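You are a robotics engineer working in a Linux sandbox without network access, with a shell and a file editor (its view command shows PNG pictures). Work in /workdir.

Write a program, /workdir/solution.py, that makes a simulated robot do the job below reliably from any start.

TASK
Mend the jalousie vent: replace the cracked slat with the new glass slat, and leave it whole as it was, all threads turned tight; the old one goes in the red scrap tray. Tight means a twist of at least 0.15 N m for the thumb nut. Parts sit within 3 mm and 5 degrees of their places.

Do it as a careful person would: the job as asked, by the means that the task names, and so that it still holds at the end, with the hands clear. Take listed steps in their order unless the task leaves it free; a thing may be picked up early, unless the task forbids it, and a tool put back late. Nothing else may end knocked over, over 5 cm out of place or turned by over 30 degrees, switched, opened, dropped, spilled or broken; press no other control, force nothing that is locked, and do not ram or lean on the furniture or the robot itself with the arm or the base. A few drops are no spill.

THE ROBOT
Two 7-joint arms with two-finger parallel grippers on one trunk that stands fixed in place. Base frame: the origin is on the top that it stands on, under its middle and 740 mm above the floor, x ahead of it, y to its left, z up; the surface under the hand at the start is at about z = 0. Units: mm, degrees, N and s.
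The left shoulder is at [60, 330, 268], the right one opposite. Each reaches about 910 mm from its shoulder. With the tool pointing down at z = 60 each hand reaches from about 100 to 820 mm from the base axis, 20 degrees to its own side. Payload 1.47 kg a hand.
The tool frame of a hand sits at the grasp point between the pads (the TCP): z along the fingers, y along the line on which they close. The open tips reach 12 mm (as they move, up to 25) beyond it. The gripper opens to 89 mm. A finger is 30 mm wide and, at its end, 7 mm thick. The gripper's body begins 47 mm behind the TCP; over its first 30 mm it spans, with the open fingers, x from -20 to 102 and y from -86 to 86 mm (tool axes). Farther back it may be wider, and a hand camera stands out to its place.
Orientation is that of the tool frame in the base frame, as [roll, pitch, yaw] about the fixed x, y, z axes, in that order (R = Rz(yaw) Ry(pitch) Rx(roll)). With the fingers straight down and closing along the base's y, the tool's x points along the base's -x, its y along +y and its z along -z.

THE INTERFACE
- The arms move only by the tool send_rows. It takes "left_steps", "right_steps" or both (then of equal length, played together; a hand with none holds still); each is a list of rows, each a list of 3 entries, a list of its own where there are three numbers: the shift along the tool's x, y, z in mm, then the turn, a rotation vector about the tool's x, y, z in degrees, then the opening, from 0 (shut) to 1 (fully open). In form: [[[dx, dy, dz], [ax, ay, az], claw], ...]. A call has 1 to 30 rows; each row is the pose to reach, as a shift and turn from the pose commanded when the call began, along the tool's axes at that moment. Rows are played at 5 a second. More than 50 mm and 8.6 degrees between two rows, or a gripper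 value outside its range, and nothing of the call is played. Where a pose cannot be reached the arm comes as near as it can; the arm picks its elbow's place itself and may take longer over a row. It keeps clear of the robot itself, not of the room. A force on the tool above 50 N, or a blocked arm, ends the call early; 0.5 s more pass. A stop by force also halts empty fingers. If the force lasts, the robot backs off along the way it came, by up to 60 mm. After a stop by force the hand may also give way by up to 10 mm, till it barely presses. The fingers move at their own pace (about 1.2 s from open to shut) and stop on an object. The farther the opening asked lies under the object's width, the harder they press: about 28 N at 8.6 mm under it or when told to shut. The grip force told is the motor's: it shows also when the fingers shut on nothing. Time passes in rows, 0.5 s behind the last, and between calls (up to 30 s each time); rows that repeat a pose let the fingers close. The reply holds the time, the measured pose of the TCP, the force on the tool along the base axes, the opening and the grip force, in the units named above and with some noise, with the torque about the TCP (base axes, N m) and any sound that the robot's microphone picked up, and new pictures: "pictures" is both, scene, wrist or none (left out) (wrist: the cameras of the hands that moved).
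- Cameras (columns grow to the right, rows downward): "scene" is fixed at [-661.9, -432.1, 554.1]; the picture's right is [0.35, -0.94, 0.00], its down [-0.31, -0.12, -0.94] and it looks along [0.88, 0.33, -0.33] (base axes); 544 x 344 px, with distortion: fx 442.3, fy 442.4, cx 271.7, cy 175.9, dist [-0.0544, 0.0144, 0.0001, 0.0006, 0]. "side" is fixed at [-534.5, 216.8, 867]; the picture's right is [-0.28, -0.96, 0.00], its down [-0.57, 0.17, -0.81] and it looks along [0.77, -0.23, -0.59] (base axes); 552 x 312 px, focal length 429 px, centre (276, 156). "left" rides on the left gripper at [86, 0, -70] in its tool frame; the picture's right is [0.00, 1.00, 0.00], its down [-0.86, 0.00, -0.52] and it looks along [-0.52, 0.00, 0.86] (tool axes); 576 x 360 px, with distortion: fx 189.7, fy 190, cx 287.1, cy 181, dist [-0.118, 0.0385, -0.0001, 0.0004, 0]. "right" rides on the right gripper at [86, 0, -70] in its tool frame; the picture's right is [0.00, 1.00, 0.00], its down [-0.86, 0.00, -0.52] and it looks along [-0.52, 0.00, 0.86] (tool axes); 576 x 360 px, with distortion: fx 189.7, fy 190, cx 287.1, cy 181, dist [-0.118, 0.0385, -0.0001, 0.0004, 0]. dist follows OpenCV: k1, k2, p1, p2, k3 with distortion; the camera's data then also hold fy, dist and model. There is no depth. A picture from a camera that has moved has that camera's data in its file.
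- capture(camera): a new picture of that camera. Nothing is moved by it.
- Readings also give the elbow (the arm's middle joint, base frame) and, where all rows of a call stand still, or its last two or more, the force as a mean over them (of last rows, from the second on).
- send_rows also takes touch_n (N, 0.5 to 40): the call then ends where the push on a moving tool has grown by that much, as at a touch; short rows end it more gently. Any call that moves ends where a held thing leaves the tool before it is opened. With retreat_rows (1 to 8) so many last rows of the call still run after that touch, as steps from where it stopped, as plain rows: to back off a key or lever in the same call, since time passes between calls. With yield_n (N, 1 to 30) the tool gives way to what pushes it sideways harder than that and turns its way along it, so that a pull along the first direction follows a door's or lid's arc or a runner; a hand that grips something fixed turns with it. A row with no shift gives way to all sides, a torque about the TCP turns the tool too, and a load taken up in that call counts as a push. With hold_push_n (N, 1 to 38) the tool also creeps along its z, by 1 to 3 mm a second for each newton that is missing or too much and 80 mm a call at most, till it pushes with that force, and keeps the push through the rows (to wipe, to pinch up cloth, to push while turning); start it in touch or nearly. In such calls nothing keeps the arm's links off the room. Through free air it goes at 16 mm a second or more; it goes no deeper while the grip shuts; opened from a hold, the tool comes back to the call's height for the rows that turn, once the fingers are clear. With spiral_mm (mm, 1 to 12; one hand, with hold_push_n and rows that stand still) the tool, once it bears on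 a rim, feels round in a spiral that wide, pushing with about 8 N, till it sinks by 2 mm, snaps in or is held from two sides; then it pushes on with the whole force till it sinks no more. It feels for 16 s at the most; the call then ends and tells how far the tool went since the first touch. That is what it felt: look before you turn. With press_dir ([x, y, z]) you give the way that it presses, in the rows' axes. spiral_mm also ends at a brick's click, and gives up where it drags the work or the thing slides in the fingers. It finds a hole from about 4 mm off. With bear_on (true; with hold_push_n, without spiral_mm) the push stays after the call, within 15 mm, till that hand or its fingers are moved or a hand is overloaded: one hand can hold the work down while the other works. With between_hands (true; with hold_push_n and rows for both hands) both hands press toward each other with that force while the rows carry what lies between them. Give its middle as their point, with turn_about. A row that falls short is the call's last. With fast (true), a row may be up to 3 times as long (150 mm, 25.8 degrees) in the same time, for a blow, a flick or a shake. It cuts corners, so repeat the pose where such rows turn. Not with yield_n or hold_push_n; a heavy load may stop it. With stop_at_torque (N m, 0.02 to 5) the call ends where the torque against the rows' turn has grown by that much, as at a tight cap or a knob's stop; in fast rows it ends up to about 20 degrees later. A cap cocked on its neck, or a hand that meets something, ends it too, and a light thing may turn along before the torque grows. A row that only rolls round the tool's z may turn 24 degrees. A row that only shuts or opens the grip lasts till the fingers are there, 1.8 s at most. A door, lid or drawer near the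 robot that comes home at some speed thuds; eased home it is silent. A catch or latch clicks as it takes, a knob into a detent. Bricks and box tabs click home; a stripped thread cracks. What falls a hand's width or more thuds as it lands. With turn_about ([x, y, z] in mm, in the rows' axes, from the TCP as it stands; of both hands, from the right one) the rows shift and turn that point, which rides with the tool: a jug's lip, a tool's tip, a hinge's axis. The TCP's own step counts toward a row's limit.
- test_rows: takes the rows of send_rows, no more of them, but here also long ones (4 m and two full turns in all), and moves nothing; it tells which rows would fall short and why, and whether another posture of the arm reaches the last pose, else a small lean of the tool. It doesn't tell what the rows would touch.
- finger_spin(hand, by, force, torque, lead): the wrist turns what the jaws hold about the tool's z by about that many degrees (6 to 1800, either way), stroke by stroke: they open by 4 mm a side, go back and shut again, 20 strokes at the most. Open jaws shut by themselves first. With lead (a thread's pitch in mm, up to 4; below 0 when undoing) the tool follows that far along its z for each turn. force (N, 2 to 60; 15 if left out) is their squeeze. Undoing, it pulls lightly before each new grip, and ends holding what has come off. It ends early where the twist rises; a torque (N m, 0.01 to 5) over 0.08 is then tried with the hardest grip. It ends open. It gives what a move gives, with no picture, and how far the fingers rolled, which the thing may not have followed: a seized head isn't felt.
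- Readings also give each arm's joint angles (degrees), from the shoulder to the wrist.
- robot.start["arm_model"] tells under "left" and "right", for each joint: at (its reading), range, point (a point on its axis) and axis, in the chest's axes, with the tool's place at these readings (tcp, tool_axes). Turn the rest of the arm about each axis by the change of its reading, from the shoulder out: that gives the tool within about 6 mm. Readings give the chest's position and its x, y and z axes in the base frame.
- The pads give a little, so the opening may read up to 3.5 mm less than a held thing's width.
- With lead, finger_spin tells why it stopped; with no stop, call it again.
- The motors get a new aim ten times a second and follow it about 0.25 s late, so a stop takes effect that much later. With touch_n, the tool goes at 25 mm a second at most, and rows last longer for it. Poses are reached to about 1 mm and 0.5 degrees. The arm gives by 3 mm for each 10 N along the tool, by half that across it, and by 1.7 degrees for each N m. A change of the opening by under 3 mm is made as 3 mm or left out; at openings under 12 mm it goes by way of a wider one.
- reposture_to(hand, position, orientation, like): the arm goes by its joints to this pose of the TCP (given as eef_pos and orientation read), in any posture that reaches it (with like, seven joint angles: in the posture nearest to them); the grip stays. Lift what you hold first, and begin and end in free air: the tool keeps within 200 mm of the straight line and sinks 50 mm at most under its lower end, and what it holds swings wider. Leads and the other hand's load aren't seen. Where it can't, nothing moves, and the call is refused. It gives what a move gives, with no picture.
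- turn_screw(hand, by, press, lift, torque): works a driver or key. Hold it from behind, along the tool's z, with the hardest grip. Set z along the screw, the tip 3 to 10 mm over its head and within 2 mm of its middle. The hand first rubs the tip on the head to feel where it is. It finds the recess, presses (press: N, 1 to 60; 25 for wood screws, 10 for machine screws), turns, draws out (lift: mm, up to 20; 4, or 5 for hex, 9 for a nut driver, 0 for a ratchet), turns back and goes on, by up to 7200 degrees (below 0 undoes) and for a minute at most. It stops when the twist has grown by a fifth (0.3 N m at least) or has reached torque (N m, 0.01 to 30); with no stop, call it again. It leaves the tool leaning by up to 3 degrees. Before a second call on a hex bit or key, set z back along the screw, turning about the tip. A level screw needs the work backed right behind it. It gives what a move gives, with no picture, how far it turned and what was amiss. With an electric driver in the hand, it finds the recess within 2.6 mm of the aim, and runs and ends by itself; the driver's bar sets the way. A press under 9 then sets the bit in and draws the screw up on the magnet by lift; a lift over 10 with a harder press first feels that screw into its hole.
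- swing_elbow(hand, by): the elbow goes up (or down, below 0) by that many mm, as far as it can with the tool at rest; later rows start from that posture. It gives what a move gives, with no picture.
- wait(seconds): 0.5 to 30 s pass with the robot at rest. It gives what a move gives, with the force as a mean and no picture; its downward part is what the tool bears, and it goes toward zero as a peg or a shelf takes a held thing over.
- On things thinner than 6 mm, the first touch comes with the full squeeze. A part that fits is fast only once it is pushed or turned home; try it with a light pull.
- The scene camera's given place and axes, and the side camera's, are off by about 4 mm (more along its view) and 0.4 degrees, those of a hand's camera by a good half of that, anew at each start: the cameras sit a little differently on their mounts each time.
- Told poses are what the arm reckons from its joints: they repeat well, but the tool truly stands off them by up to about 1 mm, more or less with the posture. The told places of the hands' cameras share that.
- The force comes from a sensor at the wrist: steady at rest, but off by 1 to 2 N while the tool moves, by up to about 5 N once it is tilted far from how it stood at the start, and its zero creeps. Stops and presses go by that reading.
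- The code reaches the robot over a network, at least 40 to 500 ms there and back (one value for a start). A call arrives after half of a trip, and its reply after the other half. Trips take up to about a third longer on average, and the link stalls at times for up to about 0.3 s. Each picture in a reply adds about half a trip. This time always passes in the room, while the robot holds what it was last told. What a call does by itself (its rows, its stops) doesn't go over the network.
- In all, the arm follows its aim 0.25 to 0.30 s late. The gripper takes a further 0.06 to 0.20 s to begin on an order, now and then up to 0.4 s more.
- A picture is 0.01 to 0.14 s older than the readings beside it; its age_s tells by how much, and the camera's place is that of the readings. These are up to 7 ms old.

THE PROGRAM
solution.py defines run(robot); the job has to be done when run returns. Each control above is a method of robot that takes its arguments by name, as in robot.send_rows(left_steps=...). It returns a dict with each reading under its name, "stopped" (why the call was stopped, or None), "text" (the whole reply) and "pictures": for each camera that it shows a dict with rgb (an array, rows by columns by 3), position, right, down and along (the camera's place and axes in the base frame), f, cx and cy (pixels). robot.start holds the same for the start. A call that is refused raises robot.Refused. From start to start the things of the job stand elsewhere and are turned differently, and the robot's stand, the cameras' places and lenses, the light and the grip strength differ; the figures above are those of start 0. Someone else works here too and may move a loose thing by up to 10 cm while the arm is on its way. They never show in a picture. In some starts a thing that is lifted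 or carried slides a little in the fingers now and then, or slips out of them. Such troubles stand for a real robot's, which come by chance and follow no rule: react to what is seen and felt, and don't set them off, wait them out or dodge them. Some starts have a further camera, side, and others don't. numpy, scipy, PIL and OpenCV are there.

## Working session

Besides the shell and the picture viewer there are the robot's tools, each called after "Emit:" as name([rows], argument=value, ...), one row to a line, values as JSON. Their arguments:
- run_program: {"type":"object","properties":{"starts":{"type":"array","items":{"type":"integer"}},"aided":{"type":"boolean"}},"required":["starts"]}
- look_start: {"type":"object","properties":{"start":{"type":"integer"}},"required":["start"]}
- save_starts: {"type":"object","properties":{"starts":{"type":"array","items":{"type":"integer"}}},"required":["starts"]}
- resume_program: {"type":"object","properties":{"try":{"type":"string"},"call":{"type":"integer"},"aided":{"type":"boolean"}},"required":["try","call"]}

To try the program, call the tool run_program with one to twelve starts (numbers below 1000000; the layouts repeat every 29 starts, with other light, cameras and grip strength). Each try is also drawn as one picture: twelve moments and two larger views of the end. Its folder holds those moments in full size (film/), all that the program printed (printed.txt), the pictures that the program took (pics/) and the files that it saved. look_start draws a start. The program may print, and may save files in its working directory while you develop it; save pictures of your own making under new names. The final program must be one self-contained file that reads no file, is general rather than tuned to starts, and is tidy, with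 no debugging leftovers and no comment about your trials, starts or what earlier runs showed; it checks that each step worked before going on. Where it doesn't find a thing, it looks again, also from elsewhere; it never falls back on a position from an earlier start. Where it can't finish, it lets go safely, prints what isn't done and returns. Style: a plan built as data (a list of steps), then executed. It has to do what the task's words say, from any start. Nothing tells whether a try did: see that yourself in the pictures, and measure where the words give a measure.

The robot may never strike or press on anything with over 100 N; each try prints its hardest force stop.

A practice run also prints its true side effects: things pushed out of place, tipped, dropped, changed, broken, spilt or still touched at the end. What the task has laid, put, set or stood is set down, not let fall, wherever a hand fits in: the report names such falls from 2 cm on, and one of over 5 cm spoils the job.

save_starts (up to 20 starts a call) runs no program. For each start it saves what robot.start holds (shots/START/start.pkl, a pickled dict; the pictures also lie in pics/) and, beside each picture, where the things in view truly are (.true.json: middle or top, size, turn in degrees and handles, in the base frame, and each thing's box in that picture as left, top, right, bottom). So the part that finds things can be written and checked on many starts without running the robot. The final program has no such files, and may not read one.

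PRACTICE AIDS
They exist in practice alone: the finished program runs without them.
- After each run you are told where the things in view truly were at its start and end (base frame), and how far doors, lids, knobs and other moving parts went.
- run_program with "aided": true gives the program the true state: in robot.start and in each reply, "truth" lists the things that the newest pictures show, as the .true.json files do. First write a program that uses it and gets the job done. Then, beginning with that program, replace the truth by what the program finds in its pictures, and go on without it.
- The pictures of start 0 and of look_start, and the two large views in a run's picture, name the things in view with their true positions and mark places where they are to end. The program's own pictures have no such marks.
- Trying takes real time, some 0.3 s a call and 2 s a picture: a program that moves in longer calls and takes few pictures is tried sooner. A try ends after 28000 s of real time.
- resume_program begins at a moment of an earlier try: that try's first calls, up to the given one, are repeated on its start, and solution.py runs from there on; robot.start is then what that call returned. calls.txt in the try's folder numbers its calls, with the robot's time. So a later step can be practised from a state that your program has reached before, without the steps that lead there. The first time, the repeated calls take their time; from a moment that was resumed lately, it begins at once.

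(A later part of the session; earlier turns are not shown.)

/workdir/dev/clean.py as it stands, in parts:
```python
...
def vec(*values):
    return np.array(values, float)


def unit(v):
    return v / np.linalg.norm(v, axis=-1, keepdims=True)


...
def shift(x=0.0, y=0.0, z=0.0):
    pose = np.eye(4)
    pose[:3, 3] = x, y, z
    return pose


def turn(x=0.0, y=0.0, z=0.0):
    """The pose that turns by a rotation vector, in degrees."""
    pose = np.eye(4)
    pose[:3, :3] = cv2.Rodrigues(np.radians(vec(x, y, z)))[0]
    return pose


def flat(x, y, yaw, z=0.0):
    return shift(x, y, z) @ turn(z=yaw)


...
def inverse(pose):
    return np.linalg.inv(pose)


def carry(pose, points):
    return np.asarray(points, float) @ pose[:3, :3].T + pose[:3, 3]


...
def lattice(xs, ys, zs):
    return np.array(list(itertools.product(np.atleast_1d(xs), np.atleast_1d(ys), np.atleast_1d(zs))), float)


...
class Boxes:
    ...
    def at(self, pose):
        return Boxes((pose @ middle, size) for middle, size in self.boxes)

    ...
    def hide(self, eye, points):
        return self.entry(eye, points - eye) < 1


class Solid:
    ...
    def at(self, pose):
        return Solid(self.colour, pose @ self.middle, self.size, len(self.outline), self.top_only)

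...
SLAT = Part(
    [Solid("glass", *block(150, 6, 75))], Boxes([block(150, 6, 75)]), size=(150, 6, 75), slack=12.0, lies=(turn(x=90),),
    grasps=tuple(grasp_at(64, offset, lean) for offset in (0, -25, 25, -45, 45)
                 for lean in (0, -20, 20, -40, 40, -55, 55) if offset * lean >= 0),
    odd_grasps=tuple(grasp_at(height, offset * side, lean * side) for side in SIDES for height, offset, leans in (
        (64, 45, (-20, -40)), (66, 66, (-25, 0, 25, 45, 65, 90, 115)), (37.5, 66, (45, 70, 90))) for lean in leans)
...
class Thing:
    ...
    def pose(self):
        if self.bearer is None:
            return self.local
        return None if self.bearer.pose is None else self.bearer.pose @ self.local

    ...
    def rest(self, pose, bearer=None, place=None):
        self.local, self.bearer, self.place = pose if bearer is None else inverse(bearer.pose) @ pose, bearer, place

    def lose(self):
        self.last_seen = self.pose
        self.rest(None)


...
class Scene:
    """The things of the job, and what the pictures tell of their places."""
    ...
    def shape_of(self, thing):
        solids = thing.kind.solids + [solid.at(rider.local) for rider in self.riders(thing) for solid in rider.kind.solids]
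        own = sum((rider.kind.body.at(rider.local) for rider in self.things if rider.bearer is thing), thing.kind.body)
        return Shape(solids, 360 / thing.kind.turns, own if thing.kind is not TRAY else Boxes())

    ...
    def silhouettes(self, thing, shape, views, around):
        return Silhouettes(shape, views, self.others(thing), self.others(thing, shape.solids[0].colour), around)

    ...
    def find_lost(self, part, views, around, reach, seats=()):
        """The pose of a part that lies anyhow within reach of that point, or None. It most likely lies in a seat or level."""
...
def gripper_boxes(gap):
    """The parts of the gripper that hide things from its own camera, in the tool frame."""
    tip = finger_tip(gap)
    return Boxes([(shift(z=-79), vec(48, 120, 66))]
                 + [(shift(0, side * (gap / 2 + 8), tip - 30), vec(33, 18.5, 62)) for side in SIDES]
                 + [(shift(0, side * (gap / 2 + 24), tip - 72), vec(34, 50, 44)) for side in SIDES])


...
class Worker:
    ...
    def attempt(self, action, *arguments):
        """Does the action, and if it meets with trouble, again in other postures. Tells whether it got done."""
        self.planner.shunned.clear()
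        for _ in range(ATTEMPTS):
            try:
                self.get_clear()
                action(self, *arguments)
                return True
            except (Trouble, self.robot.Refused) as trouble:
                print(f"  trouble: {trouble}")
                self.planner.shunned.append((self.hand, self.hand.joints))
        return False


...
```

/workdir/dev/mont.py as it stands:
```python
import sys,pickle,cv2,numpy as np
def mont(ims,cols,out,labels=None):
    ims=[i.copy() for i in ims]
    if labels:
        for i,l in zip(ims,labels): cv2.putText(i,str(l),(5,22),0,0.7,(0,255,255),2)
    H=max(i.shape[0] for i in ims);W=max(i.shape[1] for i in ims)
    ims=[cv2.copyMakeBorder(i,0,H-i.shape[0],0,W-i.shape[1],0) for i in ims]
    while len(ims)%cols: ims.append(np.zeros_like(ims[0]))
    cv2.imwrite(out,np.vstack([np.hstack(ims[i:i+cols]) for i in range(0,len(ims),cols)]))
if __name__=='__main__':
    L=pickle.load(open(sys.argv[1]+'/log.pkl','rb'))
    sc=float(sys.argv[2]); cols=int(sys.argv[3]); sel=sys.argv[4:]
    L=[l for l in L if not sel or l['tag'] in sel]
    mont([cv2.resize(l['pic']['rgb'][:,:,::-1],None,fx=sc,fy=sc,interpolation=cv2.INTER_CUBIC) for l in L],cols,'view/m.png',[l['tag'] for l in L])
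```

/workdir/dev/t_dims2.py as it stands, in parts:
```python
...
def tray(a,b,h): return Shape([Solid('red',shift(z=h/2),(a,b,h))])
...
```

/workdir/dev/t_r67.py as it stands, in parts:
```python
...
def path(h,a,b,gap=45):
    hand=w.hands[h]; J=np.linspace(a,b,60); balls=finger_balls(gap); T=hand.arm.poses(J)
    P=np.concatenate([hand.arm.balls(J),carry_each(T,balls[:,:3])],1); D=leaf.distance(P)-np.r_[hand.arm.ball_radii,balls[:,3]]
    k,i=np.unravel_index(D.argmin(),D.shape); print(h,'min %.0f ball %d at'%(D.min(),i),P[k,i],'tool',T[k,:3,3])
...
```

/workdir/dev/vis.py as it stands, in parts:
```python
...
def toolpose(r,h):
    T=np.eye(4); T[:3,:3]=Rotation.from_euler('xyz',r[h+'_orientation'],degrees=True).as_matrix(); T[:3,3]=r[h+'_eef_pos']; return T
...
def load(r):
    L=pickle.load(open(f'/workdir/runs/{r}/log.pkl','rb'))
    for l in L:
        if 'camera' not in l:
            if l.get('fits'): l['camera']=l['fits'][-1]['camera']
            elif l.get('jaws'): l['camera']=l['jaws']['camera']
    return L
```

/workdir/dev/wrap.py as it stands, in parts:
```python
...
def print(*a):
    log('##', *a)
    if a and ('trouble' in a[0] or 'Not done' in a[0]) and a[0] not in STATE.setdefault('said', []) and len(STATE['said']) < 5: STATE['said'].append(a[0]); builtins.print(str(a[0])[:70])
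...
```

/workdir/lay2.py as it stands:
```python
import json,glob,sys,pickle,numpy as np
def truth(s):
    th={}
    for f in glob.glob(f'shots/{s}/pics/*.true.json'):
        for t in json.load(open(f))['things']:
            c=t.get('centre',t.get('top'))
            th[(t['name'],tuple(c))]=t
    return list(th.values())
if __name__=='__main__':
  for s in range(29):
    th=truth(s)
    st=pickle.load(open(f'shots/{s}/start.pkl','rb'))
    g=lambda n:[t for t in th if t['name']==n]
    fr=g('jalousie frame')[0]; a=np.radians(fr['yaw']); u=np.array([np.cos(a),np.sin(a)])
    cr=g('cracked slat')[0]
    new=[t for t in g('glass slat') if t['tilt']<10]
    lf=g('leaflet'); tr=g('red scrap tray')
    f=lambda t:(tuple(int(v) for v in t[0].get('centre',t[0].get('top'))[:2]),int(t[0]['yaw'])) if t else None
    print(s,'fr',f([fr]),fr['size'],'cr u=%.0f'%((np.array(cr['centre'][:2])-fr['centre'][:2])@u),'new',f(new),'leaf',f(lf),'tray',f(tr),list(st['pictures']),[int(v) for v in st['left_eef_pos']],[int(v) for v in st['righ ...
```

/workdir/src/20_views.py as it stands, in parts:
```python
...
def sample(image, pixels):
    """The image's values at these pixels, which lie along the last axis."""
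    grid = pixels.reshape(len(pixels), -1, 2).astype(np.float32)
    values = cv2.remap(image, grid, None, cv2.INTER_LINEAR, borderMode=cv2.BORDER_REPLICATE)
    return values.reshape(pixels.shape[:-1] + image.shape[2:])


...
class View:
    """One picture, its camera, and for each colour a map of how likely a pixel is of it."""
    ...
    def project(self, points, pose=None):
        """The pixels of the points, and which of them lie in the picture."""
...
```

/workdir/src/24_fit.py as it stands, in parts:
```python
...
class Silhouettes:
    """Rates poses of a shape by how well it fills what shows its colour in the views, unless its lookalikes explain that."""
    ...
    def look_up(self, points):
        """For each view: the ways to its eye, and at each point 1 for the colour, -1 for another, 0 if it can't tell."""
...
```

View /workdir/view/m.png

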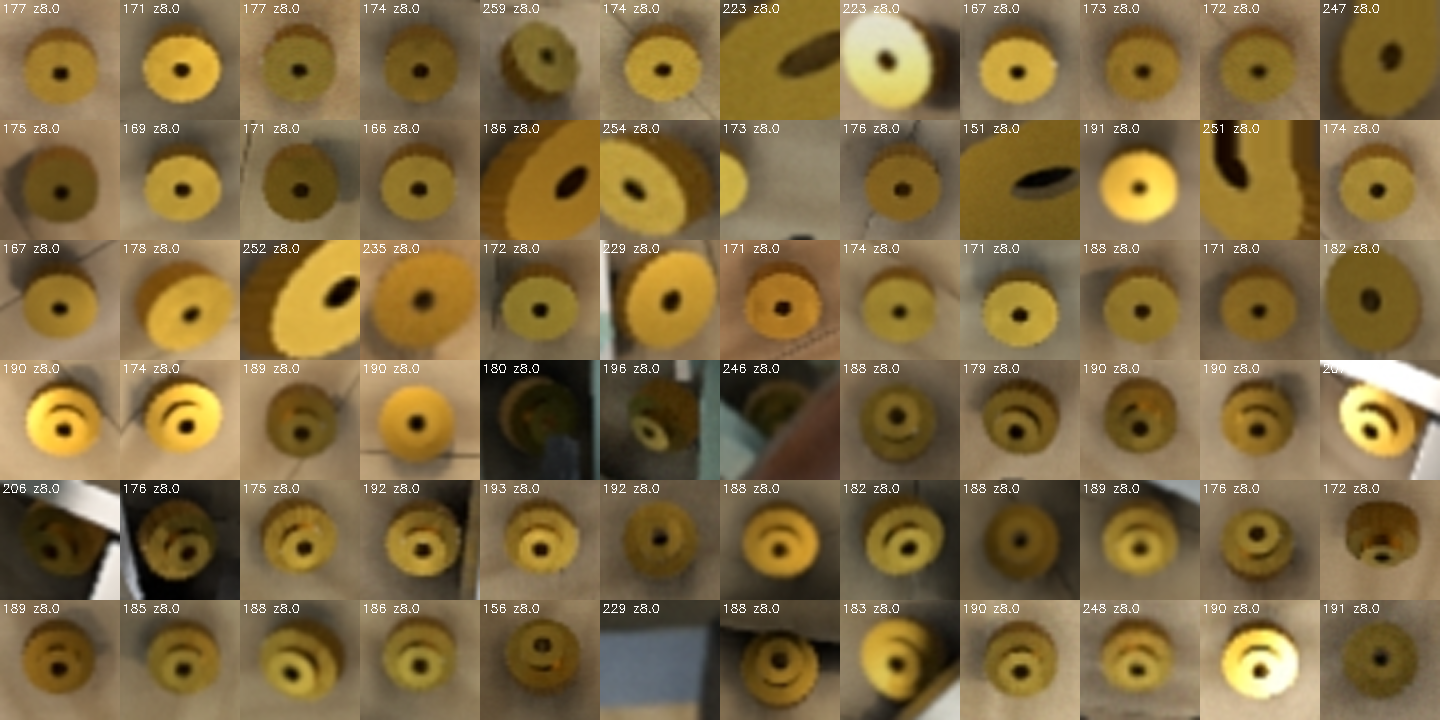

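```bash
cd /workdir; cat > dev/t_nutcue.py <<'P'
import sys; sys.path.insert(0,'/workdir/dev')
from vis import *
rng=np.random.default_rng(1)
def cue(view,face):
    grid=lattice(*[np.arange(-18,18.1,0.5)]*2,0).reshape(73,73,3)
    px,seen=view.project(carry(face,grid))
    if not seen.all() or view.hidden_by.hide(view.pose[:3,3],carry(face,grid[24:49:12,24:49:12].reshape(-1,3))).any(): return None
    shade=np.log(sample(view.rgb,px).sum(-1)+24)
    blob=ndimage.gaussian_filter(shade,3)-ndimage.gaussian_filter(shade,7)
    blob[np.linalg.norm(grid,axis=-1)>5.5]=9
    b=np.unravel_index(blob.argmin(),blob.shape); rel=grid-grid[b]; r=np.linalg.norm(rel,axis=-1)
    eye=carry(inverse(face),view.pose[:3,3]); ang=np.degrees(np.arctan2(np.hypot(*eye[:2]),eye[2])); to=unit(eye*(1,1,0))
    ring=(r>5.5)&(r<11.5); near=ring&(rel@to>0.5*r)
    prof=[shade[(abs(r-k)<.5)&(rel@to>0.5*r)].mean() for k in np.arange(6,11.1,1)]
    ring2=(r>6)&(r<11)
    return ang,np.std(shade[ring]),np.std(shade[ring2]),max(prof[:2])-min(prof[2:]),-blob.min(),np.linalg.norm(eye)
out=[]
for f in sorted(glob.glob('/tmp/nd/*.pkl')):
    for o in pickle.load(open(f,'rb')):
        k=o['tilt']>90
        if min(o['tilt'],180-o['tilt'])>8 or o['c'][2]>10 or o['d']>290: continue
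        v=View.__new__(View); p=o['l']['pic']; v.rgb=p['rgb'].astype(np.float32); v.pose=o['l']['camera']; v.focal=vec(p['f'],p['fy']); v.centre=vec(p['cx'],p['cy']); v.distortion=p['dist']
        h=o['l']['cam']; v.hidden_by=gripper_boxes(o['l']['read'][h+'_finger_gap']).at(toolpose(o['l']['read'],h))
        c=cue(v,shift(*o['c'][:2]+rng.normal(size=2)*.7,15.5+rng.normal()*1.5))
        if c: out.append((k,*c,o['run'],o['tag']))
pickle.dump(out,open('/tmp/cue.pkl','wb'))
A=np.array([o[:7] for o in out],float)
for lo,hi in((0,15),(15,22),(22,35),(35,50),(50,90)):
  for k in(0,1):
    S=A[(A[:,0]==k)&(A[:,1]>=lo)&(A[:,1]<hi)]
    if len(S): print(lo,hi,'hub' if k else 'up ',len(S),*[np.percentile(S[:,j],[0,10,50,90,100]).round(2) for j in (3,4,5)])
P
python dev/t_nutcue.py
```

```text
0 15 up  7 [0.02 0.02 0.05 0.07 0.08] [-0.01 -0.    0.    0.01  0.01] [0.39 0.43 0.56 0.84 0.87]
0 15 hub 18 [0.07 0.08 0.13 0.17 0.19] [0.03 0.11 0.17 0.28 0.42] [0.37 0.43 0.6  0.77 1.18]
15 22 up  22 [0.01 0.01 0.03 0.06 0.06] [-0.02 -0.    0.01  0.03  0.03] [0.   0.24 0.43 0.57 0.86]
15 22 hub 22 [0.07 0.1  0.15 0.42 0.48] [-0.09 -0.02  0.23  0.44  0.65] [0.02 0.03 0.4  0.58 0.65]
22 35 up  153 [0.01 0.02 0.03 0.09 0.16] [-0.01  0.    0.02  0.03  0.08] [0.   0.51 0.73 0.89 1.04]
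22 35 hub 81 [0.04 0.13 0.19 0.48 0.75] [-0.26  0.06  0.39  0.58  0.77] [0.01 0.1  0.61 0.79 0.92]
35 50 up  109 [0.01 0.01 0.02 0.06 0.18] [-0.01 -0.    0.01  0.02  0.06] [0.3  0.46 0.79 0.98 1.14]
35 50 hub 35 [0.02 0.03 0.05 0.29 0.52] [-0.01 -0.01 -0.    0.75  1.01] [0.01 0.01 0.02 0.7  1.08]
50 90 up  30 [0.01 0.01 0.03 0.07 0.11] [-0.04 -0.    0.01  0.03  0.04] [0.27 0.34 0.48 0.79 1.  ]
50 90 hub 7 [0.26 0.26 0.3  0.44 0.47] [-0.02  0.07  0.42  0.71  0.89] [0.2  0.34 0.59 0.91 1.19]
```

```bash
cd /workdir; for r in 029_start204 030_start215 031_start224 028_start207 024_start149 024_start136; do echo "== $r"; grep -E "^   (lost|pick|put).*nut|^##.*trouble" runs/$r/log.txt | grep -vE "from Stud|from Table|in Stud cost" | sed -E 's/^#* *//; s/trouble: /! /; s/ sweep0//; s/(first|second) nut //; s/s0\.[0-9]+ n[0-9]+ //' | uniq | awk '/lost/{f=1} f' | head -16 | cut -c1-125; done
```

```text
== 029_start204
lost@155 [617.1 -184.6 7.1 41.3] f0.99 a391 err[0.1 -1.6 -1.2 0.0] tilt180/179
lost@162 [617.4 -184.6 7.7 -130.3] f0.94 a457 err[0.4 -1.6 -0.6 -0.0] tilt180/179
pick from Anywhere by left cost6.5 grasp[15 0 -7 -0 115 0] way[-0.8 -0.3 0.4]
! the slipped out of the fingers
lost@193 [587.7 -194.8 6.9 25.8] f0.97 a406 err[0.7 -1.8 -1.4 0.0] tilt180/179
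lost@200 [587.6 -194.6 7.5 -95.1] f0.96 a427 err[0.6 -1.6 -0.8 -0.0] tilt180/179
pick from Anywhere by left cost6.9 grasp[14 0 -10 -0 125 0] way[-0.8 0.1 0.6]
put in Table cost5.3 seat[421.3 -189.8 14.0 169.9] tilt90
lost@232 [432.4 -192.4 14.5 80.1] f0.55 a238 err[1.7 -0.4 0.5 0.0] tilt90/90
lost@239 [432.4 -192.6 14.0 84.9] f0.70 a293 err[1.7 -0.6 0.0 0.0] tilt90/90
! the doesn't lie as it should
lost@250 [432.5 -192.9 14.8 84.4] f0.77 a323 err[1.7 -0.9 0.8 0.0] tilt90/91
lost@258 [431.4 -193.2 14.3 79.1] f0.67 a290 err[0.7 -1.3 0.3 -0.0] tilt90/91
pick from Anywhere by right cost6.4 grasp[-18 0 21 -0 -65 -0] way[0.0 0.0 1.0]
put in Table cost0.8 seat[606.5 -221.7 3.0 -9.9] tilt0
lost@291 [608.4 -222.6 6.8 -99.8] f0.97 a441 err[-0.6 -1.5 -0.9 0.0] tilt0/1
== 030_start215
lost@315 [284.6 22.6 7.3 46.5] f0.92 a273 err[-0.4 1.6 -0.9 0.0] tilt180/179
lost@325 [284.6 22.6 7.4 -29.9] f0.84 a275 err[-0.4 1.6 -0.9 0.0] tilt180/179
pick from Anywhere by right cost14.8 grasp[15 0 -7 -0 115 0] way[-0.0 0.1 1.0]
put in Stud None
! the can't be put there as it is held
put in Table cost5.5 seat[273.8 87.3 11.0 21.7] tilt90
lost@368 [264.7 84.8 13.1 -66.6] f0.85 a344 err[-0.6 1.7 -0.9 0.0] tilt90/90
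lost@378 [264.7 84.6 12.4 -64.8] f0.63 a215 err[-0.6 1.5 -1.6 0.0] tilt90/88
! the doesn't lie as it should
lost@392 [264.6 84.7 13.8 -68.8] f0.50 a196 err[-0.6 1.6 -0.2 -0.0] tilt90/90
lost@399 [264.8 84.8 14.6 -68.7] f0.70 a293 err[-0.4 1.7 0.6 -0.0] tilt90/90
pick from Anywhere by right cost6.8 grasp[18 0 21 -0 65 0] way[-0.4 -0.1 0.9]
put in Stud None
! the can't be put there as it is held
put in Table cost1.4 seat[281.6 127.3 6.8 111.7] tilt20
lost@436 [280.4 132.7 8.8 114.8] f0.98 a442 err[-0.6 1.7 1.0 0.0] tilt0/0
== 031_start224
lost@421 [546.3 139.7 8.8 105.0] f0.99 a350 err[0.3 -0.3 0.5 -0.0] tilt180/179
lost@428 [546.0 139.8 8.9 -99.9] f0.90 a396 err[-0.0 -0.2 0.6 0.0] tilt180/179
pick from Anywhere by left cost6.4 grasp[14 0 -10 -0 125 0] way[-0.1 -0.0 1.0]
put in Stud None
! the can't be put there as it is held
put in Table cost5.3 seat[509.5 113.6 14.0 -114.1] tilt90
lost@469 [511.2 121.4 13.4 156.6] f0.66 a273 err[0.3 -0.4 -0.6 0.0] tilt90/90
lost@476 [510.9 121.9 15.5 155.1] f0.72 a294 err[-0.0 0.1 1.5 0.0] tilt90/90
! the doesn't lie as it should
lost@487 [511.4 121.4 14.3 155.3] f0.44 a188 err[0.5 -0.4 0.3 0.0] tilt90/91
lost@494 [511.4 121.8 15.8 152.1] f0.69 a271 err[0.5 0.0 1.8 -0.0] tilt90/91
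pick from Anywhere by left cost7.0 grasp[-18 0 21 -0 -65 -0] way[0.0 0.0 1.0]
put in Stud None
! the can't be put there as it is held
put in Table cost1.0 seat[439.9 -43.4 3.0 65.9] tilt0
lost@534 [438.9 -43.5 9.1 135.2] f0.61 a248 err[-1.1 -0.5 1.4 -0.0] tilt0/0
== 028_start207
lost@99 [297.7 -252.1 5.4 35.9] f0.92 a506 
lost@106 [298.3 -253.0 8.9 161.5] f0.93 a497 
pick from Anywhere by left cost6.4 grasp[-8 0 -14 -0 -150 -0] way[0.5 0.1 0.9]
! the isn't where it was seen
lost@125 [339.9 -204.4 6.6 -77.5] f0.98 a401 err[-0.1 -0.4 -1.6 -0.0] tilt180/179
lost@133 [339.3 -204.4 7.4 60.8] f0.94 a447 err[-0.7 -0.4 -0.9 0.0] tilt180/178
pick from Anywhere by right cost6.4 grasp[-8 0 -14 -0 -150 -0] way[0.5 -0.0 0.9]
put in Table cost6.9 seat[316.6 87.2 14.0 171.4] tilt90
lost@168 [335.2 81.1 7.5 27.7] f1.00 a479 err[-0.8 -0.9 -0.3 -0.0] tilt0/1
lost@175 [335.3 81.2 8.0 146.7] f1.00 a483 err[-0.7 -0.7 0.2 0.0] tilt0/2
put in Table cost0.7 seat[585.3 -287.4 0.0 -8.6] tilt0
! the slipped out of the fingers
lost@242 [644.7 -299.8 14.3 11.8] f0.90 a692 err[-0.2 -1.0 0.3 0.0] tilt90/90
lost@249 [644.4 -299.4 14.8 8.2] f0.92 a1272 err[-0.5 -0.7 0.8 0.0] tilt90/88
pick from Anywhere by right cost9.5 grasp[-18 0 21 -0 -65 -0] way[-0.0 -0.0 1.0]
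put in Table cost0.8 seat[611.9 -294.3 3.0 -9.2] tilt0
== 024_start149
lost@93 [458.8 36.4 7.6 -64.2] f1.00 a405 err[-0.2 -0.6 -0.6 0.0] tilt180/179
lost@100 [459.0 36.5 8.0 -91.5] f1.00 a468 err[0.0 -0.5 -0.3 -0.0] tilt180/179
pick from Anywhere by right cost7.0 grasp[14 0 -10 -0 125 0] way[-0.1 0.0 1.0]
put in Table cost5.4 seat[482.7 91.0 14.0 171.7] tilt90
lost@131 [488.4 92.4 11.4 -72.0] f0.63 a261 err[-0.8 1.3 -2.6 0.0] tilt90/89
lost@138 [488.1 91.4 12.6 82.5] f0.49 a191 err[-0.6 0.4 -1.4 -0.0] tilt90/91
! the doesn't lie as it should
lost@149 [488.4 91.6 13.4 83.7] f0.70 a309 err[-0.4 0.5 -0.6 0.0] tilt90/90
lost@156 [488.5 91.4 13.4 83.8] f0.69 a291 err[-0.3 0.4 -0.6 0.0] tilt90/90
pick from Anywhere by right cost6.5 grasp[-18 0 21 -0 -65 -0] way[0.0 -0.0 1.0]
put in Table cost1.0 seat[308.1 86.2 3.0 171.7] tilt0
lost@192 [308.0 86.6 8.1 -2.6] f0.99 a457 err[-0.0 -0.4 0.4 -0.0] tilt0/0
lost@200 [307.8 86.5 8.2 -125.1] f0.98 a452 err[-0.2 -0.5 0.4 0.0] tilt0/0
put in Table cost0.9 seat[556.3 -282.7 0.0 -8.5] tilt0
! the keeper bar slipped out of the fingers
! the cracked slat can't be put there as it is held
== 024_start136
lost@157 [368.4 -219.6 7.3 -115.3] f0.97 a387 err[-0.6 -0.6 -1.0 0.0] tilt180/179
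lost@167 [368.1 -218.9 7.7 -166.2] f0.96 a396 err[-0.9 0.1 -0.5 -0.0] tilt180/179
! neither hand can take the as it lies
lost@188 [416.6 -219.1 7.6 -115.7] f0.97 a429 err[-0.4 -0.1 -0.7 0.0] tilt180/180
lost@195 [416.5 -218.8 7.6 -31.5] f0.99 a462 err[-0.5 0.2 -0.7 0.0] tilt180/178
pick from Anywhere by left cost7.1 grasp[14 0 -10 -0 125 0] way[0.1 0.1 1.0]
put in Table cost6.3 seat[415.6 -182.6 14.0 86.3] tilt90
lost@229 [418.7 -188.1 12.8 -34.3] f0.73 a313 err[0.6 -0.3 -1.2 -0.0] tilt90/89
lost@236 [417.4 -187.6 13.2 -3.2] f0.75 a302 err[-0.6 0.1 -0.8 -0.0] tilt90/93
! the doesn't lie as it should
lost@251 [417.0 -190.2 11.8 4.5] f0.77 a328 err[-1.0 -2.5 -2.2 0.0] tilt90/88
lost@258 [417.5 -189.2 13.5 -1.5] f0.77 a343 err[-0.5 -1.4 -0.5 0.0] tilt90/89
pick from Anywhere by right cost7.3 grasp[-15 0 28 -0 -45 -0] way[-0.0 -0.7 0.7]
put in Table cost1.3 seat[415.6 -191.6 3.0 -93.4] tilt0
lost@294 [416.0 -192.5 8.2 19.3] f1.00 a510 err[0.0 -0.5 0.4 0.0] tilt0/1
lost@301 [416.2 -193.0 8.3 -45.1] f1.00 a488 err[0.2 -1.0 0.5 -0.0] tilt0/1
```

```bash
cd /workdir; cat src/40_planner.py
```

```text
# ---------------------------------------------------------------- planning moves

# Balls that cover the camera mast between the arms.
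MAST = np.array([(0, 0, 25, 48), (0, 0, 70, 42)] + [(x, 0, 100, 30) for x in (-80, -35, 10, 55)]
                + [(-5 - 0.25 * z, 0, 100 + z, 30) for z in range(40, 600, 45)], float)
ROOMY, TOO_CROWDED, ROOM_IN_TRANSIT = 0.6, 0.8, 55.0
# How far the robot keeps each ball of an arm and its hand from its other parts.
GUARD = np.r_[[22] * len(ARM_BALLS), 6, 6, 9, 9, 22, 14, 5]
# An idle arm is parked with its elbow tucked in, or leaning back if the work is at its foot.
TUCKED_IN, LEANING_BACK = vec(52, 17, -65, 72, 16, 100, -9), vec(46, -13, -38, 94, -8, 96, 8)
# With only its wrist turned from there, its camera looks straight down on the table.
LOOKOUTS = vec(52, 17, -65, 72, 46, 103, -93), vec(52, 17, -65, 72, 38, 122, -131)
# For each joint: the range to keep within, and how far inside of it to stay by choice.
JOINT_LOW, JOINT_HIGH = vec(-150, -105, -150, 38, -150, -80, -142), vec(150, 105, 150, 165, 150, 160, 142)
JOINT_EASE = vec(50, 30, 70, 25, 60, 30, 15)
# Where the tool may stop on its way: so far above either end, and so much nearer to the shoulder.
LIFTS = (35, 0), (70, 0), (150, 0), (100, 90), (220, 60), (120, -70)


@dataclasses.dataclass
class Lane:
    """The tool's way in to a part's seat. It waits depth mm out along the way, which is given in the seat's frame."""
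    seat: np.ndarray
    grasp: np.ndarray
    local_way: np.ndarray
    depth: float
    cost: float = 0.0
    sweep: float = 0.0
    onward: tuple = ()
    joints: np.ndarray = None

    @property
    def way(self):
        return self.seat[:3, :3] @ self.local_way

    def out(self, distance):
        return self.seat @ shift(*self.local_way * distance)

    def tool(self, distance):
        return self.out(distance) @ self.grasp

    def poses(self):
        """The poses that the tool passes: from where it waits to the seat, the ends of its rolls there, and any onward ones."""
        rolls = (-0.25, -0.5, -0.25, 0, 0.25, 0.5) if self.sweep else ()
        return ([self.tool(self.depth * share) for share in (1, 0.5, 0)]
                + [self.tool(0) @ turn(z=self.sweep * share) for share in rolls] + list(self.onward))


def beyond_balls(points, balls):
    return (spatial.distance.cdist(points.reshape(-1, 3), balls[:, :3]) - balls[:, 3]).min(axis=1).reshape(points.shape[:-1])


def cheapest_chain(count, leg_cost):
    """The chain of stops from number 0 to number 1 that costs least, or None. A leg costs 1 more than leg_cost tells."""
    passed, queue = set(), [(1.0, True, (0,))]
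    while queue:
        cost, priced, chain = heapq.heappop(queue)
        if chain[-1] in passed or cost == math.inf:
            continue
        if not priced:
            heapq.heappush(queue, (cost + leg_cost(*chain[-2:]), True, chain))
        elif chain[-1] == 1:
            return chain
        else:
            passed.add(chain[-1])
            for stop in set(range(count)) - passed:
                heapq.heappush(queue, (cost + (stop != 1), False, chain + (stop,)))
    return None


class Planner:
    """Chooses postures and ways that keep the arms clear of the things, the robot and the room."""

    def __init__(self, scene, hands):
        self.scene, self.hands, self.shunned = scene, hands, []
        feet = np.array([hand.arm.shoulder * (1, 1, 0) for hand in hands.values()])
        self.own_ground = np.concatenate([foot + lattice((-47, 47), (-47, 47), 0) for foot in feet]
                                         + [[hand.pose[:3, 3] * (1, 1, 0)] for hand in hands.values()])
        self.parks = np.concatenate([hand.arm.balls(TUCKED_IN[None])[0, FOREARM:] for hand in hands.values()])
        self.fixed = np.concatenate([MAST] + [np.c_[hand.arm.ball_points, hand.arm.ball_radii][:FOOT] for hand in hands.values()])

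    def other(self, hand):
        return self.hands[OTHER[hand.name]]

    def parking(self, hand):
        frame = self.scene.frame
        hemmed_in = frame.pose is not None and FRAME.body.at(frame.pose).distance(hand.arm.shoulder[None] * (1, 1, 0))[0] < 140
        return LEANING_BACK if hemmed_in else TUCKED_IN

    def beyond_table(self, points, more=np.zeros((0, 3))):
        """How far the points lie outside the ground that the robot and the things are seen to stand on."""
        known = np.concatenate([self.own_ground, more] + [carry(thing.pose, thing.kind.skin) for thing in self.scene.standing()])
        sides = spatial.ConvexHull(known[:, :2]).equations
        return (points[..., :2] @ sides[:, :2].T + sides[:, 2]).max(axis=-1)

    def crowding(self, hand, joints, tool_balls, obstacles, other_joints, least_room=0.0):
        """For each posture and each part of the arm: 0 where it has the room that it wants, 1 where it touches.
        The last column tells likewise how far the arm swings out over the table's edge, where a wall or a post may be."""
        arm, other, other_fingers = hand.arm, self.other(hand).arm, finger_balls(self.other(hand).gap)
        tools, links = arm.poses(joints), len(ARM_BALLS)
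        points = np.concatenate([arm.balls(joints), carry_each(tools, tool_balls[:, :3])], axis=1)
        radii = np.r_[arm.ball_radii, tool_balls[:, 3]]
        room = np.r_[[40] * links, [15] * len(HAND_BALLS), tool_balls[:, 4]]
        others = np.r_[np.c_[other.balls(other_joints[None])[0], other.ball_radii + 4 * (np.arange(len(GUARD)) >= FOOT)],
                       np.c_[carry(other.poses(other_joints[None])[0], other_fingers[:, :3]), other_fingers[:, 3]]]
        robot = beyond_balls(points, others)
        robot[:, FOREARM:] = np.minimum(robot[:, FOREARM:], beyond_balls(points[:, FOREARM:], np.c_[arm.ball_points, arm.ball_radii][:FOOT]))
        robot = np.minimum(robot - np.r_[GUARD, [14] * len(tool_balls)], beyond_balls(points, MAST))
        things = np.minimum(points[..., 2] + 3, obstacles.distance(points) - 12 * (np.arange(len(radii)) < links))
        free = np.minimum((robot - radii) / np.maximum(room, least_room / 2.5), (things - radii) / np.maximum(room, least_room))
        beyond, behind = self.beyond_table(points, self.parks), 1.75 * (self.own_ground[:, 0].min() - points[..., 0] + radii - 10)
        beyond = np.c_[(beyond + radii - 10)[:, ELBOW:WRIST], beyond[:, WRIST:] - 10, behind[:, ELBOW:]].max(axis=1)
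        return np.maximum(np.c_[1 - free[:, FOOT:], np.tanh(beyond / 85)], 0)

    def strain(self, joints):
        """For each posture: 0 where it is easy, 1 or more where a joint is too near its end or the wrist too straight."""
        near_end = 1 - np.minimum(joints - JOINT_LOW, JOINT_HIGH - joints) / JOINT_EASE
        return np.maximum(np.c_[near_end, 1.3 - np.abs(joints[:, 5]) / 25], 0).max(axis=1)

    def rate(self, hand, lanes, opening, obstacles, other_joints=None):
        """The lanes that the hand can follow, each in its best posture, the best first.
        After repeated trouble, odd postures are tried too."""
        other_joints = self.parking(self.other(hand)) if other_joints is None else other_joints
        lanes = [lane for lane in lanes if (lane.seat @ lane.grasp)[2, 2] < 0.1]
        scatters = (0, 60 + len(self.shunned)) if len(self.shunned) > 1 else (0,)
        rated = [lane for k in range(0, len(lanes), 300) for scatter in scatters
                 for lane in self.rate_some(hand, lanes[k:k + 300], finger_balls(opening), obstacles, other_joints, scatter)]
        return sorted(rated, key=lambda lane: lane.cost)

    def rate_some(self, hand, lanes, fingers, obstacles, other_joints, scatter):
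        poses, sweeps = np.array([lane.poses() for lane in lanes]), np.array([lane.sweep for lane in lanes])
        first, numbers = hand.arm.postures(poses[:, 0], scatter)
        joints, costs = first, np.square(first[:, [2, 4]] / 120).sum(axis=1) * 0.3 + scatter / 8
        for shunned in (posture for whose, posture in self.shunned if whose is hand):
            costs = costs + (1.5 + sweeps[numbers] / 100) * np.exp(-np.abs(first - shunned).mean(axis=1) / 15)
        for k in range(poses.shape[1]):
            if not len(joints):
                return []
            joints, miss = hand.arm.follow(joints, poses[numbers, k], 6)
            crowding, strain = self.crowding(hand, joints, fingers, obstacles, other_joints), self.strain(joints)
            costs = costs + (3 * crowding[:, :-1].max(axis=1) ** 2 + 5 * crowding[:, -1] ** 2 + 2 * strain ** 2) / poses.shape[1]
            costs = costs + 40 * np.maximum(np.maximum(crowding.max(axis=1) / TOO_CROWDED, strain) - 1, 0)
            able = (miss < 1) & (crowding.max(axis=1) < TOO_CROWDED + 0.04) & (strain < 1.16)
            first, numbers, joints, costs = first[able], numbers[able], joints[able], costs[able]
        best = {numbers[i]: i for i in np.argsort(-costs)}
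        return [dataclasses.replace(lanes[k], cost=lanes[k].cost + costs[i], joints=first[i]) for k, i in best.items()]

    def in_reach(self, hand, lane):
        """Whether the arm, as it stands, can follow a lane that has been moved since it was chosen."""
        joints, miss = hand.arm.follow(np.tile(hand.joints, (2, 1)), np.array([lane.tool(lane.depth), lane.tool(0)]), 12)
        return miss.max() < 1 and self.strain(joints).max() < 1.2

    def lifted(self, hand, joints, height, inward):
        """The posture with the tool that much higher and nearer to the shoulder, as far as the arm gets there."""
        pose = hand.arm.poses(joints[None])[0]
        way = height * UP + inward * unit((hand.arm.shoulder - pose[:3, 3]) * (1, 1, 0))
        for share in np.linspace(0.2, 1, 5):
            further, miss = hand.arm.follow(joints[None], shift(*way * share) @ pose, 4)
            if miss[0] > 1 or self.strain(further)[0] > max(1, self.strain(joints[None])[0]):
                break
            joints = further[0]
        return joints

    def hazard(self, paths):
        """How much harm a part could come to on each path: it is best carried low, and well clear of the vent's opening."""
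        over_opening = np.clip(self.scene.within_vent(paths) / 40 + 0.4, 0, 1)
        return paths[..., 2].max(axis=-1) / 100 + 2 * over_opening.mean(axis=-1)

    def route(self, hand, goal, limit):
        """The postures that lead to the goal by sweeps of the joints that keep the crowding under the limit, or None."""
        obstacles, balls = self.scene.obstacles(hand.load), finger_balls(hand.gap)
        if hand.load:
            balls = np.r_[balls, np.pad(carry(hand.load.local, hand.load.kind.skin), ((0, 0), (0, 2)))]

        def crowding_at(joints):
            return self.crowding(hand, np.array(joints), balls, obstacles, self.other(hand).joints, ROOM_IN_TRANSIT)

        @functools.lru_cache(maxsize=None)
        def leg_cost(first, second):
            joints = np.linspace(stops[first], stops[second], 8 + int(np.abs(stops[second] - stops[first]).max() / 2.5))
            crowding, tools = crowding_at(joints), hand.arm.poses(joints)[:, :3, 3]
            wide = np.linalg.norm(tools - np.linspace(tools[0], tools[-1], len(tools)), axis=1).max() > 170
            low = tools[:, 2].min() < tools[[0, -1], 2].min() - 35
            ends = crowding[[0, -1]]
            blocked = np.any(crowding > np.maximum(limit, ends.max(axis=0) + np.r_[np.full(ends.shape[1] - 1, 0.05), 0.1]))
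            fading = np.linalg.norm(tools[:, None] - tools[[0, -1]], axis=2)[..., None] / (3 * ROOM_IN_TRANSIT)
            cost = 10 * np.max(crowding - np.maximum(ends - fading, 0).max(axis=1)) + 2 * (first > 1) * ends[0].max() ** 2
            cost += self.hazard(tools) if hand.load else 0
            return math.inf if wide or low or blocked else cost

        stops, random = [hand.joints, goal], np.random.default_rng(len(self.shunned))
        batches = [[self.lifted(hand, end, *lift) for end in stops for lift in LIFTS] + [TUCKED_IN]]
        for count in (60, 150):
            shares = np.clip(random.uniform(-0.5, 1.5, (count, 1)), 0, 1)
            batches.append(hand.joints + shares * (goal - hand.joints) + random.normal(0, 16, (count, 7)))
        most = np.r_[np.full(crowding_at(stops).shape[1] - 1, limit), max(limit, crowding_at(stops)[:, -1].max() + 0.03)]
        for batch in map(np.array, batches):
            stops += list(batch[np.all(crowding_at(batch) < most, axis=1) & (self.strain(batch) < max(1, *self.strain(np.array(stops))))])
            chain = cheapest_chain(len(stops), leg_cost)
            if chain:
                return [stops[k] for k in chain[1:]]
        return None

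    def sweep(self, hand, goal, splits=3):
        """Sweeps the joints to the goal, in shorter legs if the robot won't do it in one."""
        try:
            hand.repose(hand.arm.poses(goal[None])[0], goal)
        except hand.robot.Refused:
            if not splits:
                raise
            self.sweep(hand, (hand.joints + goal) / 2, splits - 1)
            self.sweep(hand, goal, splits - 1)

    def travel(self, hand, goal):
        """Takes the arm into the goal's posture."""
        if np.abs(goal - hand.joints).max() < 6:
            hand.move(hand.arm.poses(goal[None])[0], pace=10)
            return
        route = self.route(hand, goal, ROOMY) or self.route(hand, goal, TOO_CROWDED)
        if not route:
            self.shunned.append((hand, goal))
            raise Trouble(f"there is no clear way for the {hand.name} arm")
        for joints in route:
            self.sweep(hand, joints)

    def park(self, hand):
        if hand.parked is not self.parking(hand):
            self.travel(hand, self.parking(hand))
            hand.parked = self.parking(hand)
```

```bash
cd /workdir; cat > dev/cl.py <<'P'
# helpers to replay a clean run's pictures
import sys; sys.path.insert(0,'/workdir/dev')
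from vis import *
os.chdir('/workdir')
def cview(run,n,gap=46):
    f=glob.glob(f'runs/{run}/pics/{n:03d}_*.png')[0]; p=json.load(open(f[:-3]+'json')); p['rgb']=cv2.imread(f)[:,:,::-1]
    v=View(p)
    if 'left' in f or 'right' in f:
        C=np.eye(4); C[:3]=np.column_stack([(0,1,0),unit(vec(-.856,0,-.517)),unit(vec(-.517,0,.856)),(86,0,-70)]); v.hidden_by=gripper_boxes(gap).at(v.told@inverse(C))
    return v
def cscene(s):
    t=truth(s%29); sc=Scene()
    g=lambda n:[flat(*x.get('centre',x.get('top'))[:2],x['yaw']) for x in t if x['name']==n and (n!='glass slat' or x['tilt']<10)][0]
    sc.frame.local=g('jalousie frame'); sc.tray.local=g('red scrap tray'); sc.holder.local=g('glass slat'); sc.leaflet.local=g('leaflet'); return sc
P
cat > dev/t_294.py <<'P'
exec(open('/workdir/dev/cl.py').read())
sc=cscene(294); sc.frame.local=flat(554,-100,-8); sc['second nut'].rest(flat(551,83,0)); sc['new slat'].rest(sc.slats[2].pose); sc.slats[2].rest(sc.tray.pose@flat(0,0,90,7)@turn(x=90)@inverse(SLAT.middle))
part=sc['first nut']; part.lose(); real=Silhouettes.best_fit; F=[]
Silhouettes.best_fit=lambda *a:F.append(real(*a)) or F[-1]
for ns in ([483,485,487],[489,490,491,492,494,497],[489,490,491,492,494,497,500,503]):
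    V=[cview('032_start294',n,89 if n in(492,497,503) else 46) for n in ns]; F.clear(); t=time.time()
    p=sc.find_lost(part,V,vec(500,0,0),650) if len(ns)>3 else sc.find_lost(part,V,vec(300,-180,0),200)
    print(ns,p is not None,F[0].pose[:3,3],F[0].fill,F[0].area,F[0].support,time.time()-t)
    s=sc.silhouettes(part,sc.shape_of(part),V,vec(500,0,0)); print([float(x[1][0,0].round(2)) for x in s.look_up(vec(550,-214,14)[None,None])],[float(x[1][0,0].round(2)) for x in s.look_up(vec(550,-214,24)[None,None])])
P
python dev/t_294.py
```

```text
[483, 485, 487] False [ 548.26 -215.76   14.73] 0.664625073513834 72.51439154273811 0.5111464456101952 9.563853740692139
[-0.0, 0.9900000095367432, -0.0] [-0.0, 0.7099999785423279, -0.0]
[489, 490, 491, 492, 494, 497] False [842.3  493.36   4.25] 0.0 0.0 0.0 12.208027362823486
[1.0, -1.0, -0.0, 1.0, -0.5099999904632568, 1.0] [1.0, -1.0, -0.9599999785423279, 0.8299999833106995, 0.5199999809265137, 1.0]
[489, 490, 491, 492, 494, 497, 500, 503] False [470.5  260.46   1.89] 0.0 0.0 0.0 13.22973370552063
[1.0, -1.0, -0.0, 1.0, -0.5099999904632568, 1.0, -0.9800000190734863, 1.0] [1.0, -1.0, -0.9599999785423279, 0.8299999833106995, 0.5199999809265137, 1.0, -0.41999998688697815, 0.9599999785423279]
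```

```bash
cd /workdir; cp -r src dev/src_ctx12a; cat dev/ed.py; sed -n 30,80p dev/t_plan.py; grep -n "rests\|lies" src/*.py
```

```text
def sub(f,a,b,n=1):
    f='/workdir/src/'+f if '/' not in f else f
    s=open(f).read(); assert s.count(a)>=1,(f,a); open(f,'w').write(s.replace(a,b) if n==0 else s.replace(a,b,n))
def between(f,a,b,new):
    f='/workdir/src/'+f if '/' not in f else f
    s=open(f).read(); i=s.index(a); j=s.index(b,i) if b else len(s); open(f,'w').write(s[:i]+new+s[j:])
        if w.scene.leaflet.pose is not None: near[0]=min(near[0],(Boxes([BOARD]).at(w.scene.leaflet.pose).distance(P)-R)[:,FOOT:].min())
        near[1]=min(near[1],(w.scene.boxes(self.load,w.scene.leaflet).distance(P)-R)[8:-8,FOOT:].min())
        setj(self,joints); self.parked=False; legs[0]+=1
    def move(self,goal,**k): setj(self,self.arm.follow(self.joints[None],goal,12)[0][0]); self.parked=False
    Hand.repose=repose; Hand.move=move
    words=''
    try:
        for h in w.hands.values():
            for k in range(8): h.move(raised(h.pose,max(380-h.pose[2,3],0)/(8-k)))
        w.park_both()
        for hand,lane in reversed(w.viewpoints(w.scene.frame.pose[:3,3])): w.change_to(hand); w.planner.travel(hand,lane.joints); out.append('v%.1f'%lane.cost)
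        for words,act,*a in [p for p in PLAN if len(p)>2]:
            part,target=w.scene[a[0]],w.places[a[1]]
            for k in range(8):
                try:
                    c=w.choose.pick(part,target,w.hand)
                    if not c: raise Trouble('no pick')
                    hand,lane=c; w.change_to(hand); hand.gap=part.kind.approach(lane.grasp)
                    w.planner.travel(hand,lane.joints); break
                except Trouble as e:
                    if k==7: raise
                    out.append('re:'+str(e)[:12]); w.planner.shunned.append((w.hand,w.hand.joints))
            part.rest(hand.pose@inverse(lane.grasp),hand); hand.load=part; hand.gap=part.kind.width(lane.grasp)
            if lane.sweep: hand.move(hand.pose@turn(z=-lane.sweep/4)); hand.move(hand.pose@turn(z=-lane.sweep/4))
            for _ in range(3):
                put=w.choose.put(hand,part,target)
                if put: break
                show,take=w.choose.meeting(hand,part,target); w.planner.travel(hand,hand.arm.reach(show)); t=w.planner.other(hand); t.gap=18; w.planner.travel(t,take.joints)
                for k in (30,15,0): t.move(take.tool(k))
                hand.load=None; t.take(part,take.seat,take.grasp); t.gap=6; hand.gap=18; hand.move(hand.pose@shift(z=-50)); w.hand=t; w.planner.park(hand)
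                out.append('OVER%s%s%.1f,%.1f'%(six_of(show.grasp@DOWN)[[0,4]],six_of(take.grasp@DOWN)[[0,4]],show.cost,take.cost)); hand=t
            for k in range(6):
                try: w.planner.travel(hand,put.joints); break
                except Trouble:
                    if k==5: raise
                    out.append('retry'); w.planner.shunned.append((hand,hand.joints)); put=w.choose.put(hand,part,target)
            w.planner.shunned.clear()
            hand.load=None; part.rest(put.seat,target.base,target); hand.gap=part.kind.approach(put.grasp)
            g=six_of(lane.grasp@DOWN); extra=''
            if isinstance(target,Tray): extra+='b%d'%np.degrees(np.arccos(abs(put.seat[2,2])))
            if lane.sweep or put.sweep: extra='s%d'%(lane.sweep or put.sweep) if (lane.sweep or put.sweep)!=240 else ''
            out.append('%s%.0f/%.0f%s'%(hand.name[0].upper(),lane.cost,put.cost,extra))
        w.park_both()
    except (Trouble,IndexError,AttributeError,TypeError) as e: out.append('FAIL '+words+': '+str(e))
    return '%2d %2.0fs %d n%.0f/%.0f '%(s,time.process_time()-t0,legs[0],*near)+' '.join(out)
if __name__=='__main__':
    from multiprocessing import Pool
    for r in Pool(2).imap(one,[int(a) for a in sys.argv[1:]] or range(29)): print(r,flush=True)
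src/24_fit.py:22:    """The likeliest places of a shape that stands on the table between two corners, beside what is blocked, with their scores."""
src/26_things.py:27:    a part that lies anyhow, the rests are the leans that it may then be set down with, the best first,
src/26_things.py:28:    and the lies are the ways that it comes to lie on a level surface."""
src/26_things.py:35:    rests: tuple = ()
src/26_things.py:36:    lies: tuple = (turn(),)
src/26_things.py:94:    lies=(turn(), DOWN, *(turn(z=yaw) @ turn(x=90) for yaw in range(0, 360, 30))),
src/26_things.py:98:    rests=tuple(turn(y=lean) for lean in (0, -20, 20, -55, 55, -90, 90, 180)))
src/26_things.py:101:    size=(320, 22, 12), reversing_cost=4.0, lies=(turn(), turn(x=90)),
src/26_things.py:105:    rests=tuple(turn(x=lean) for lean in (0, -45, 45)))
src/26_things.py:107:    [Solid("glass", *block(150, 6, 75))], Boxes([block(150, 6, 75)]), size=(150, 6, 75), slack=12.0, lies=(turn(x=90),),
src/26_things.py:114:    rests=(turn(x=90), turn(x=-90), turn(x=50), turn(x=-50), turn(x=50) @ turn(y=90), turn(x=50) @ turn(y=-90)))
src/26_things.py:118:    """A thing, which lies on the table or rides on its bearer: another thing or a hand. Unless found, it has no pose."""
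src/28_scene.py:74:        """Looks for the things that aren't found yet. Tells whether none is missing, or the leaflet lies over some."""
src/28_scene.py:125:        """The pose of a part that lies anyhow within reach of that point, or None. It most likely lies in a seat or level."""
src/28_scene.py:146:        lying = [found for found in sound(raised(levelled(rough.pose), rough.pose[2, 3]) @ lie for lie in part.kind.lies)
src/50_places.py:97:        """The jaws may also come at a slat's faces more steeply than it lies, and line it up as they shut."""
src/50_places.py:165:        for rank, rest in enumerate(part.kind.rests):
src/50_places.py:240:    """The keeper bar rests on two posts, with their studs through its holes."""
src/60_worker.py:313:        """Looks, and moves the lane's seat along with the thing that it lies on."""
src/60_worker.py:366:        """What has to come off the vent to get at a part that lies by one of its slats, each with the name of its place."""
src/60_worker.py:394:            raise Trouble(f"neither hand can take the {part.name} as it lies")
```

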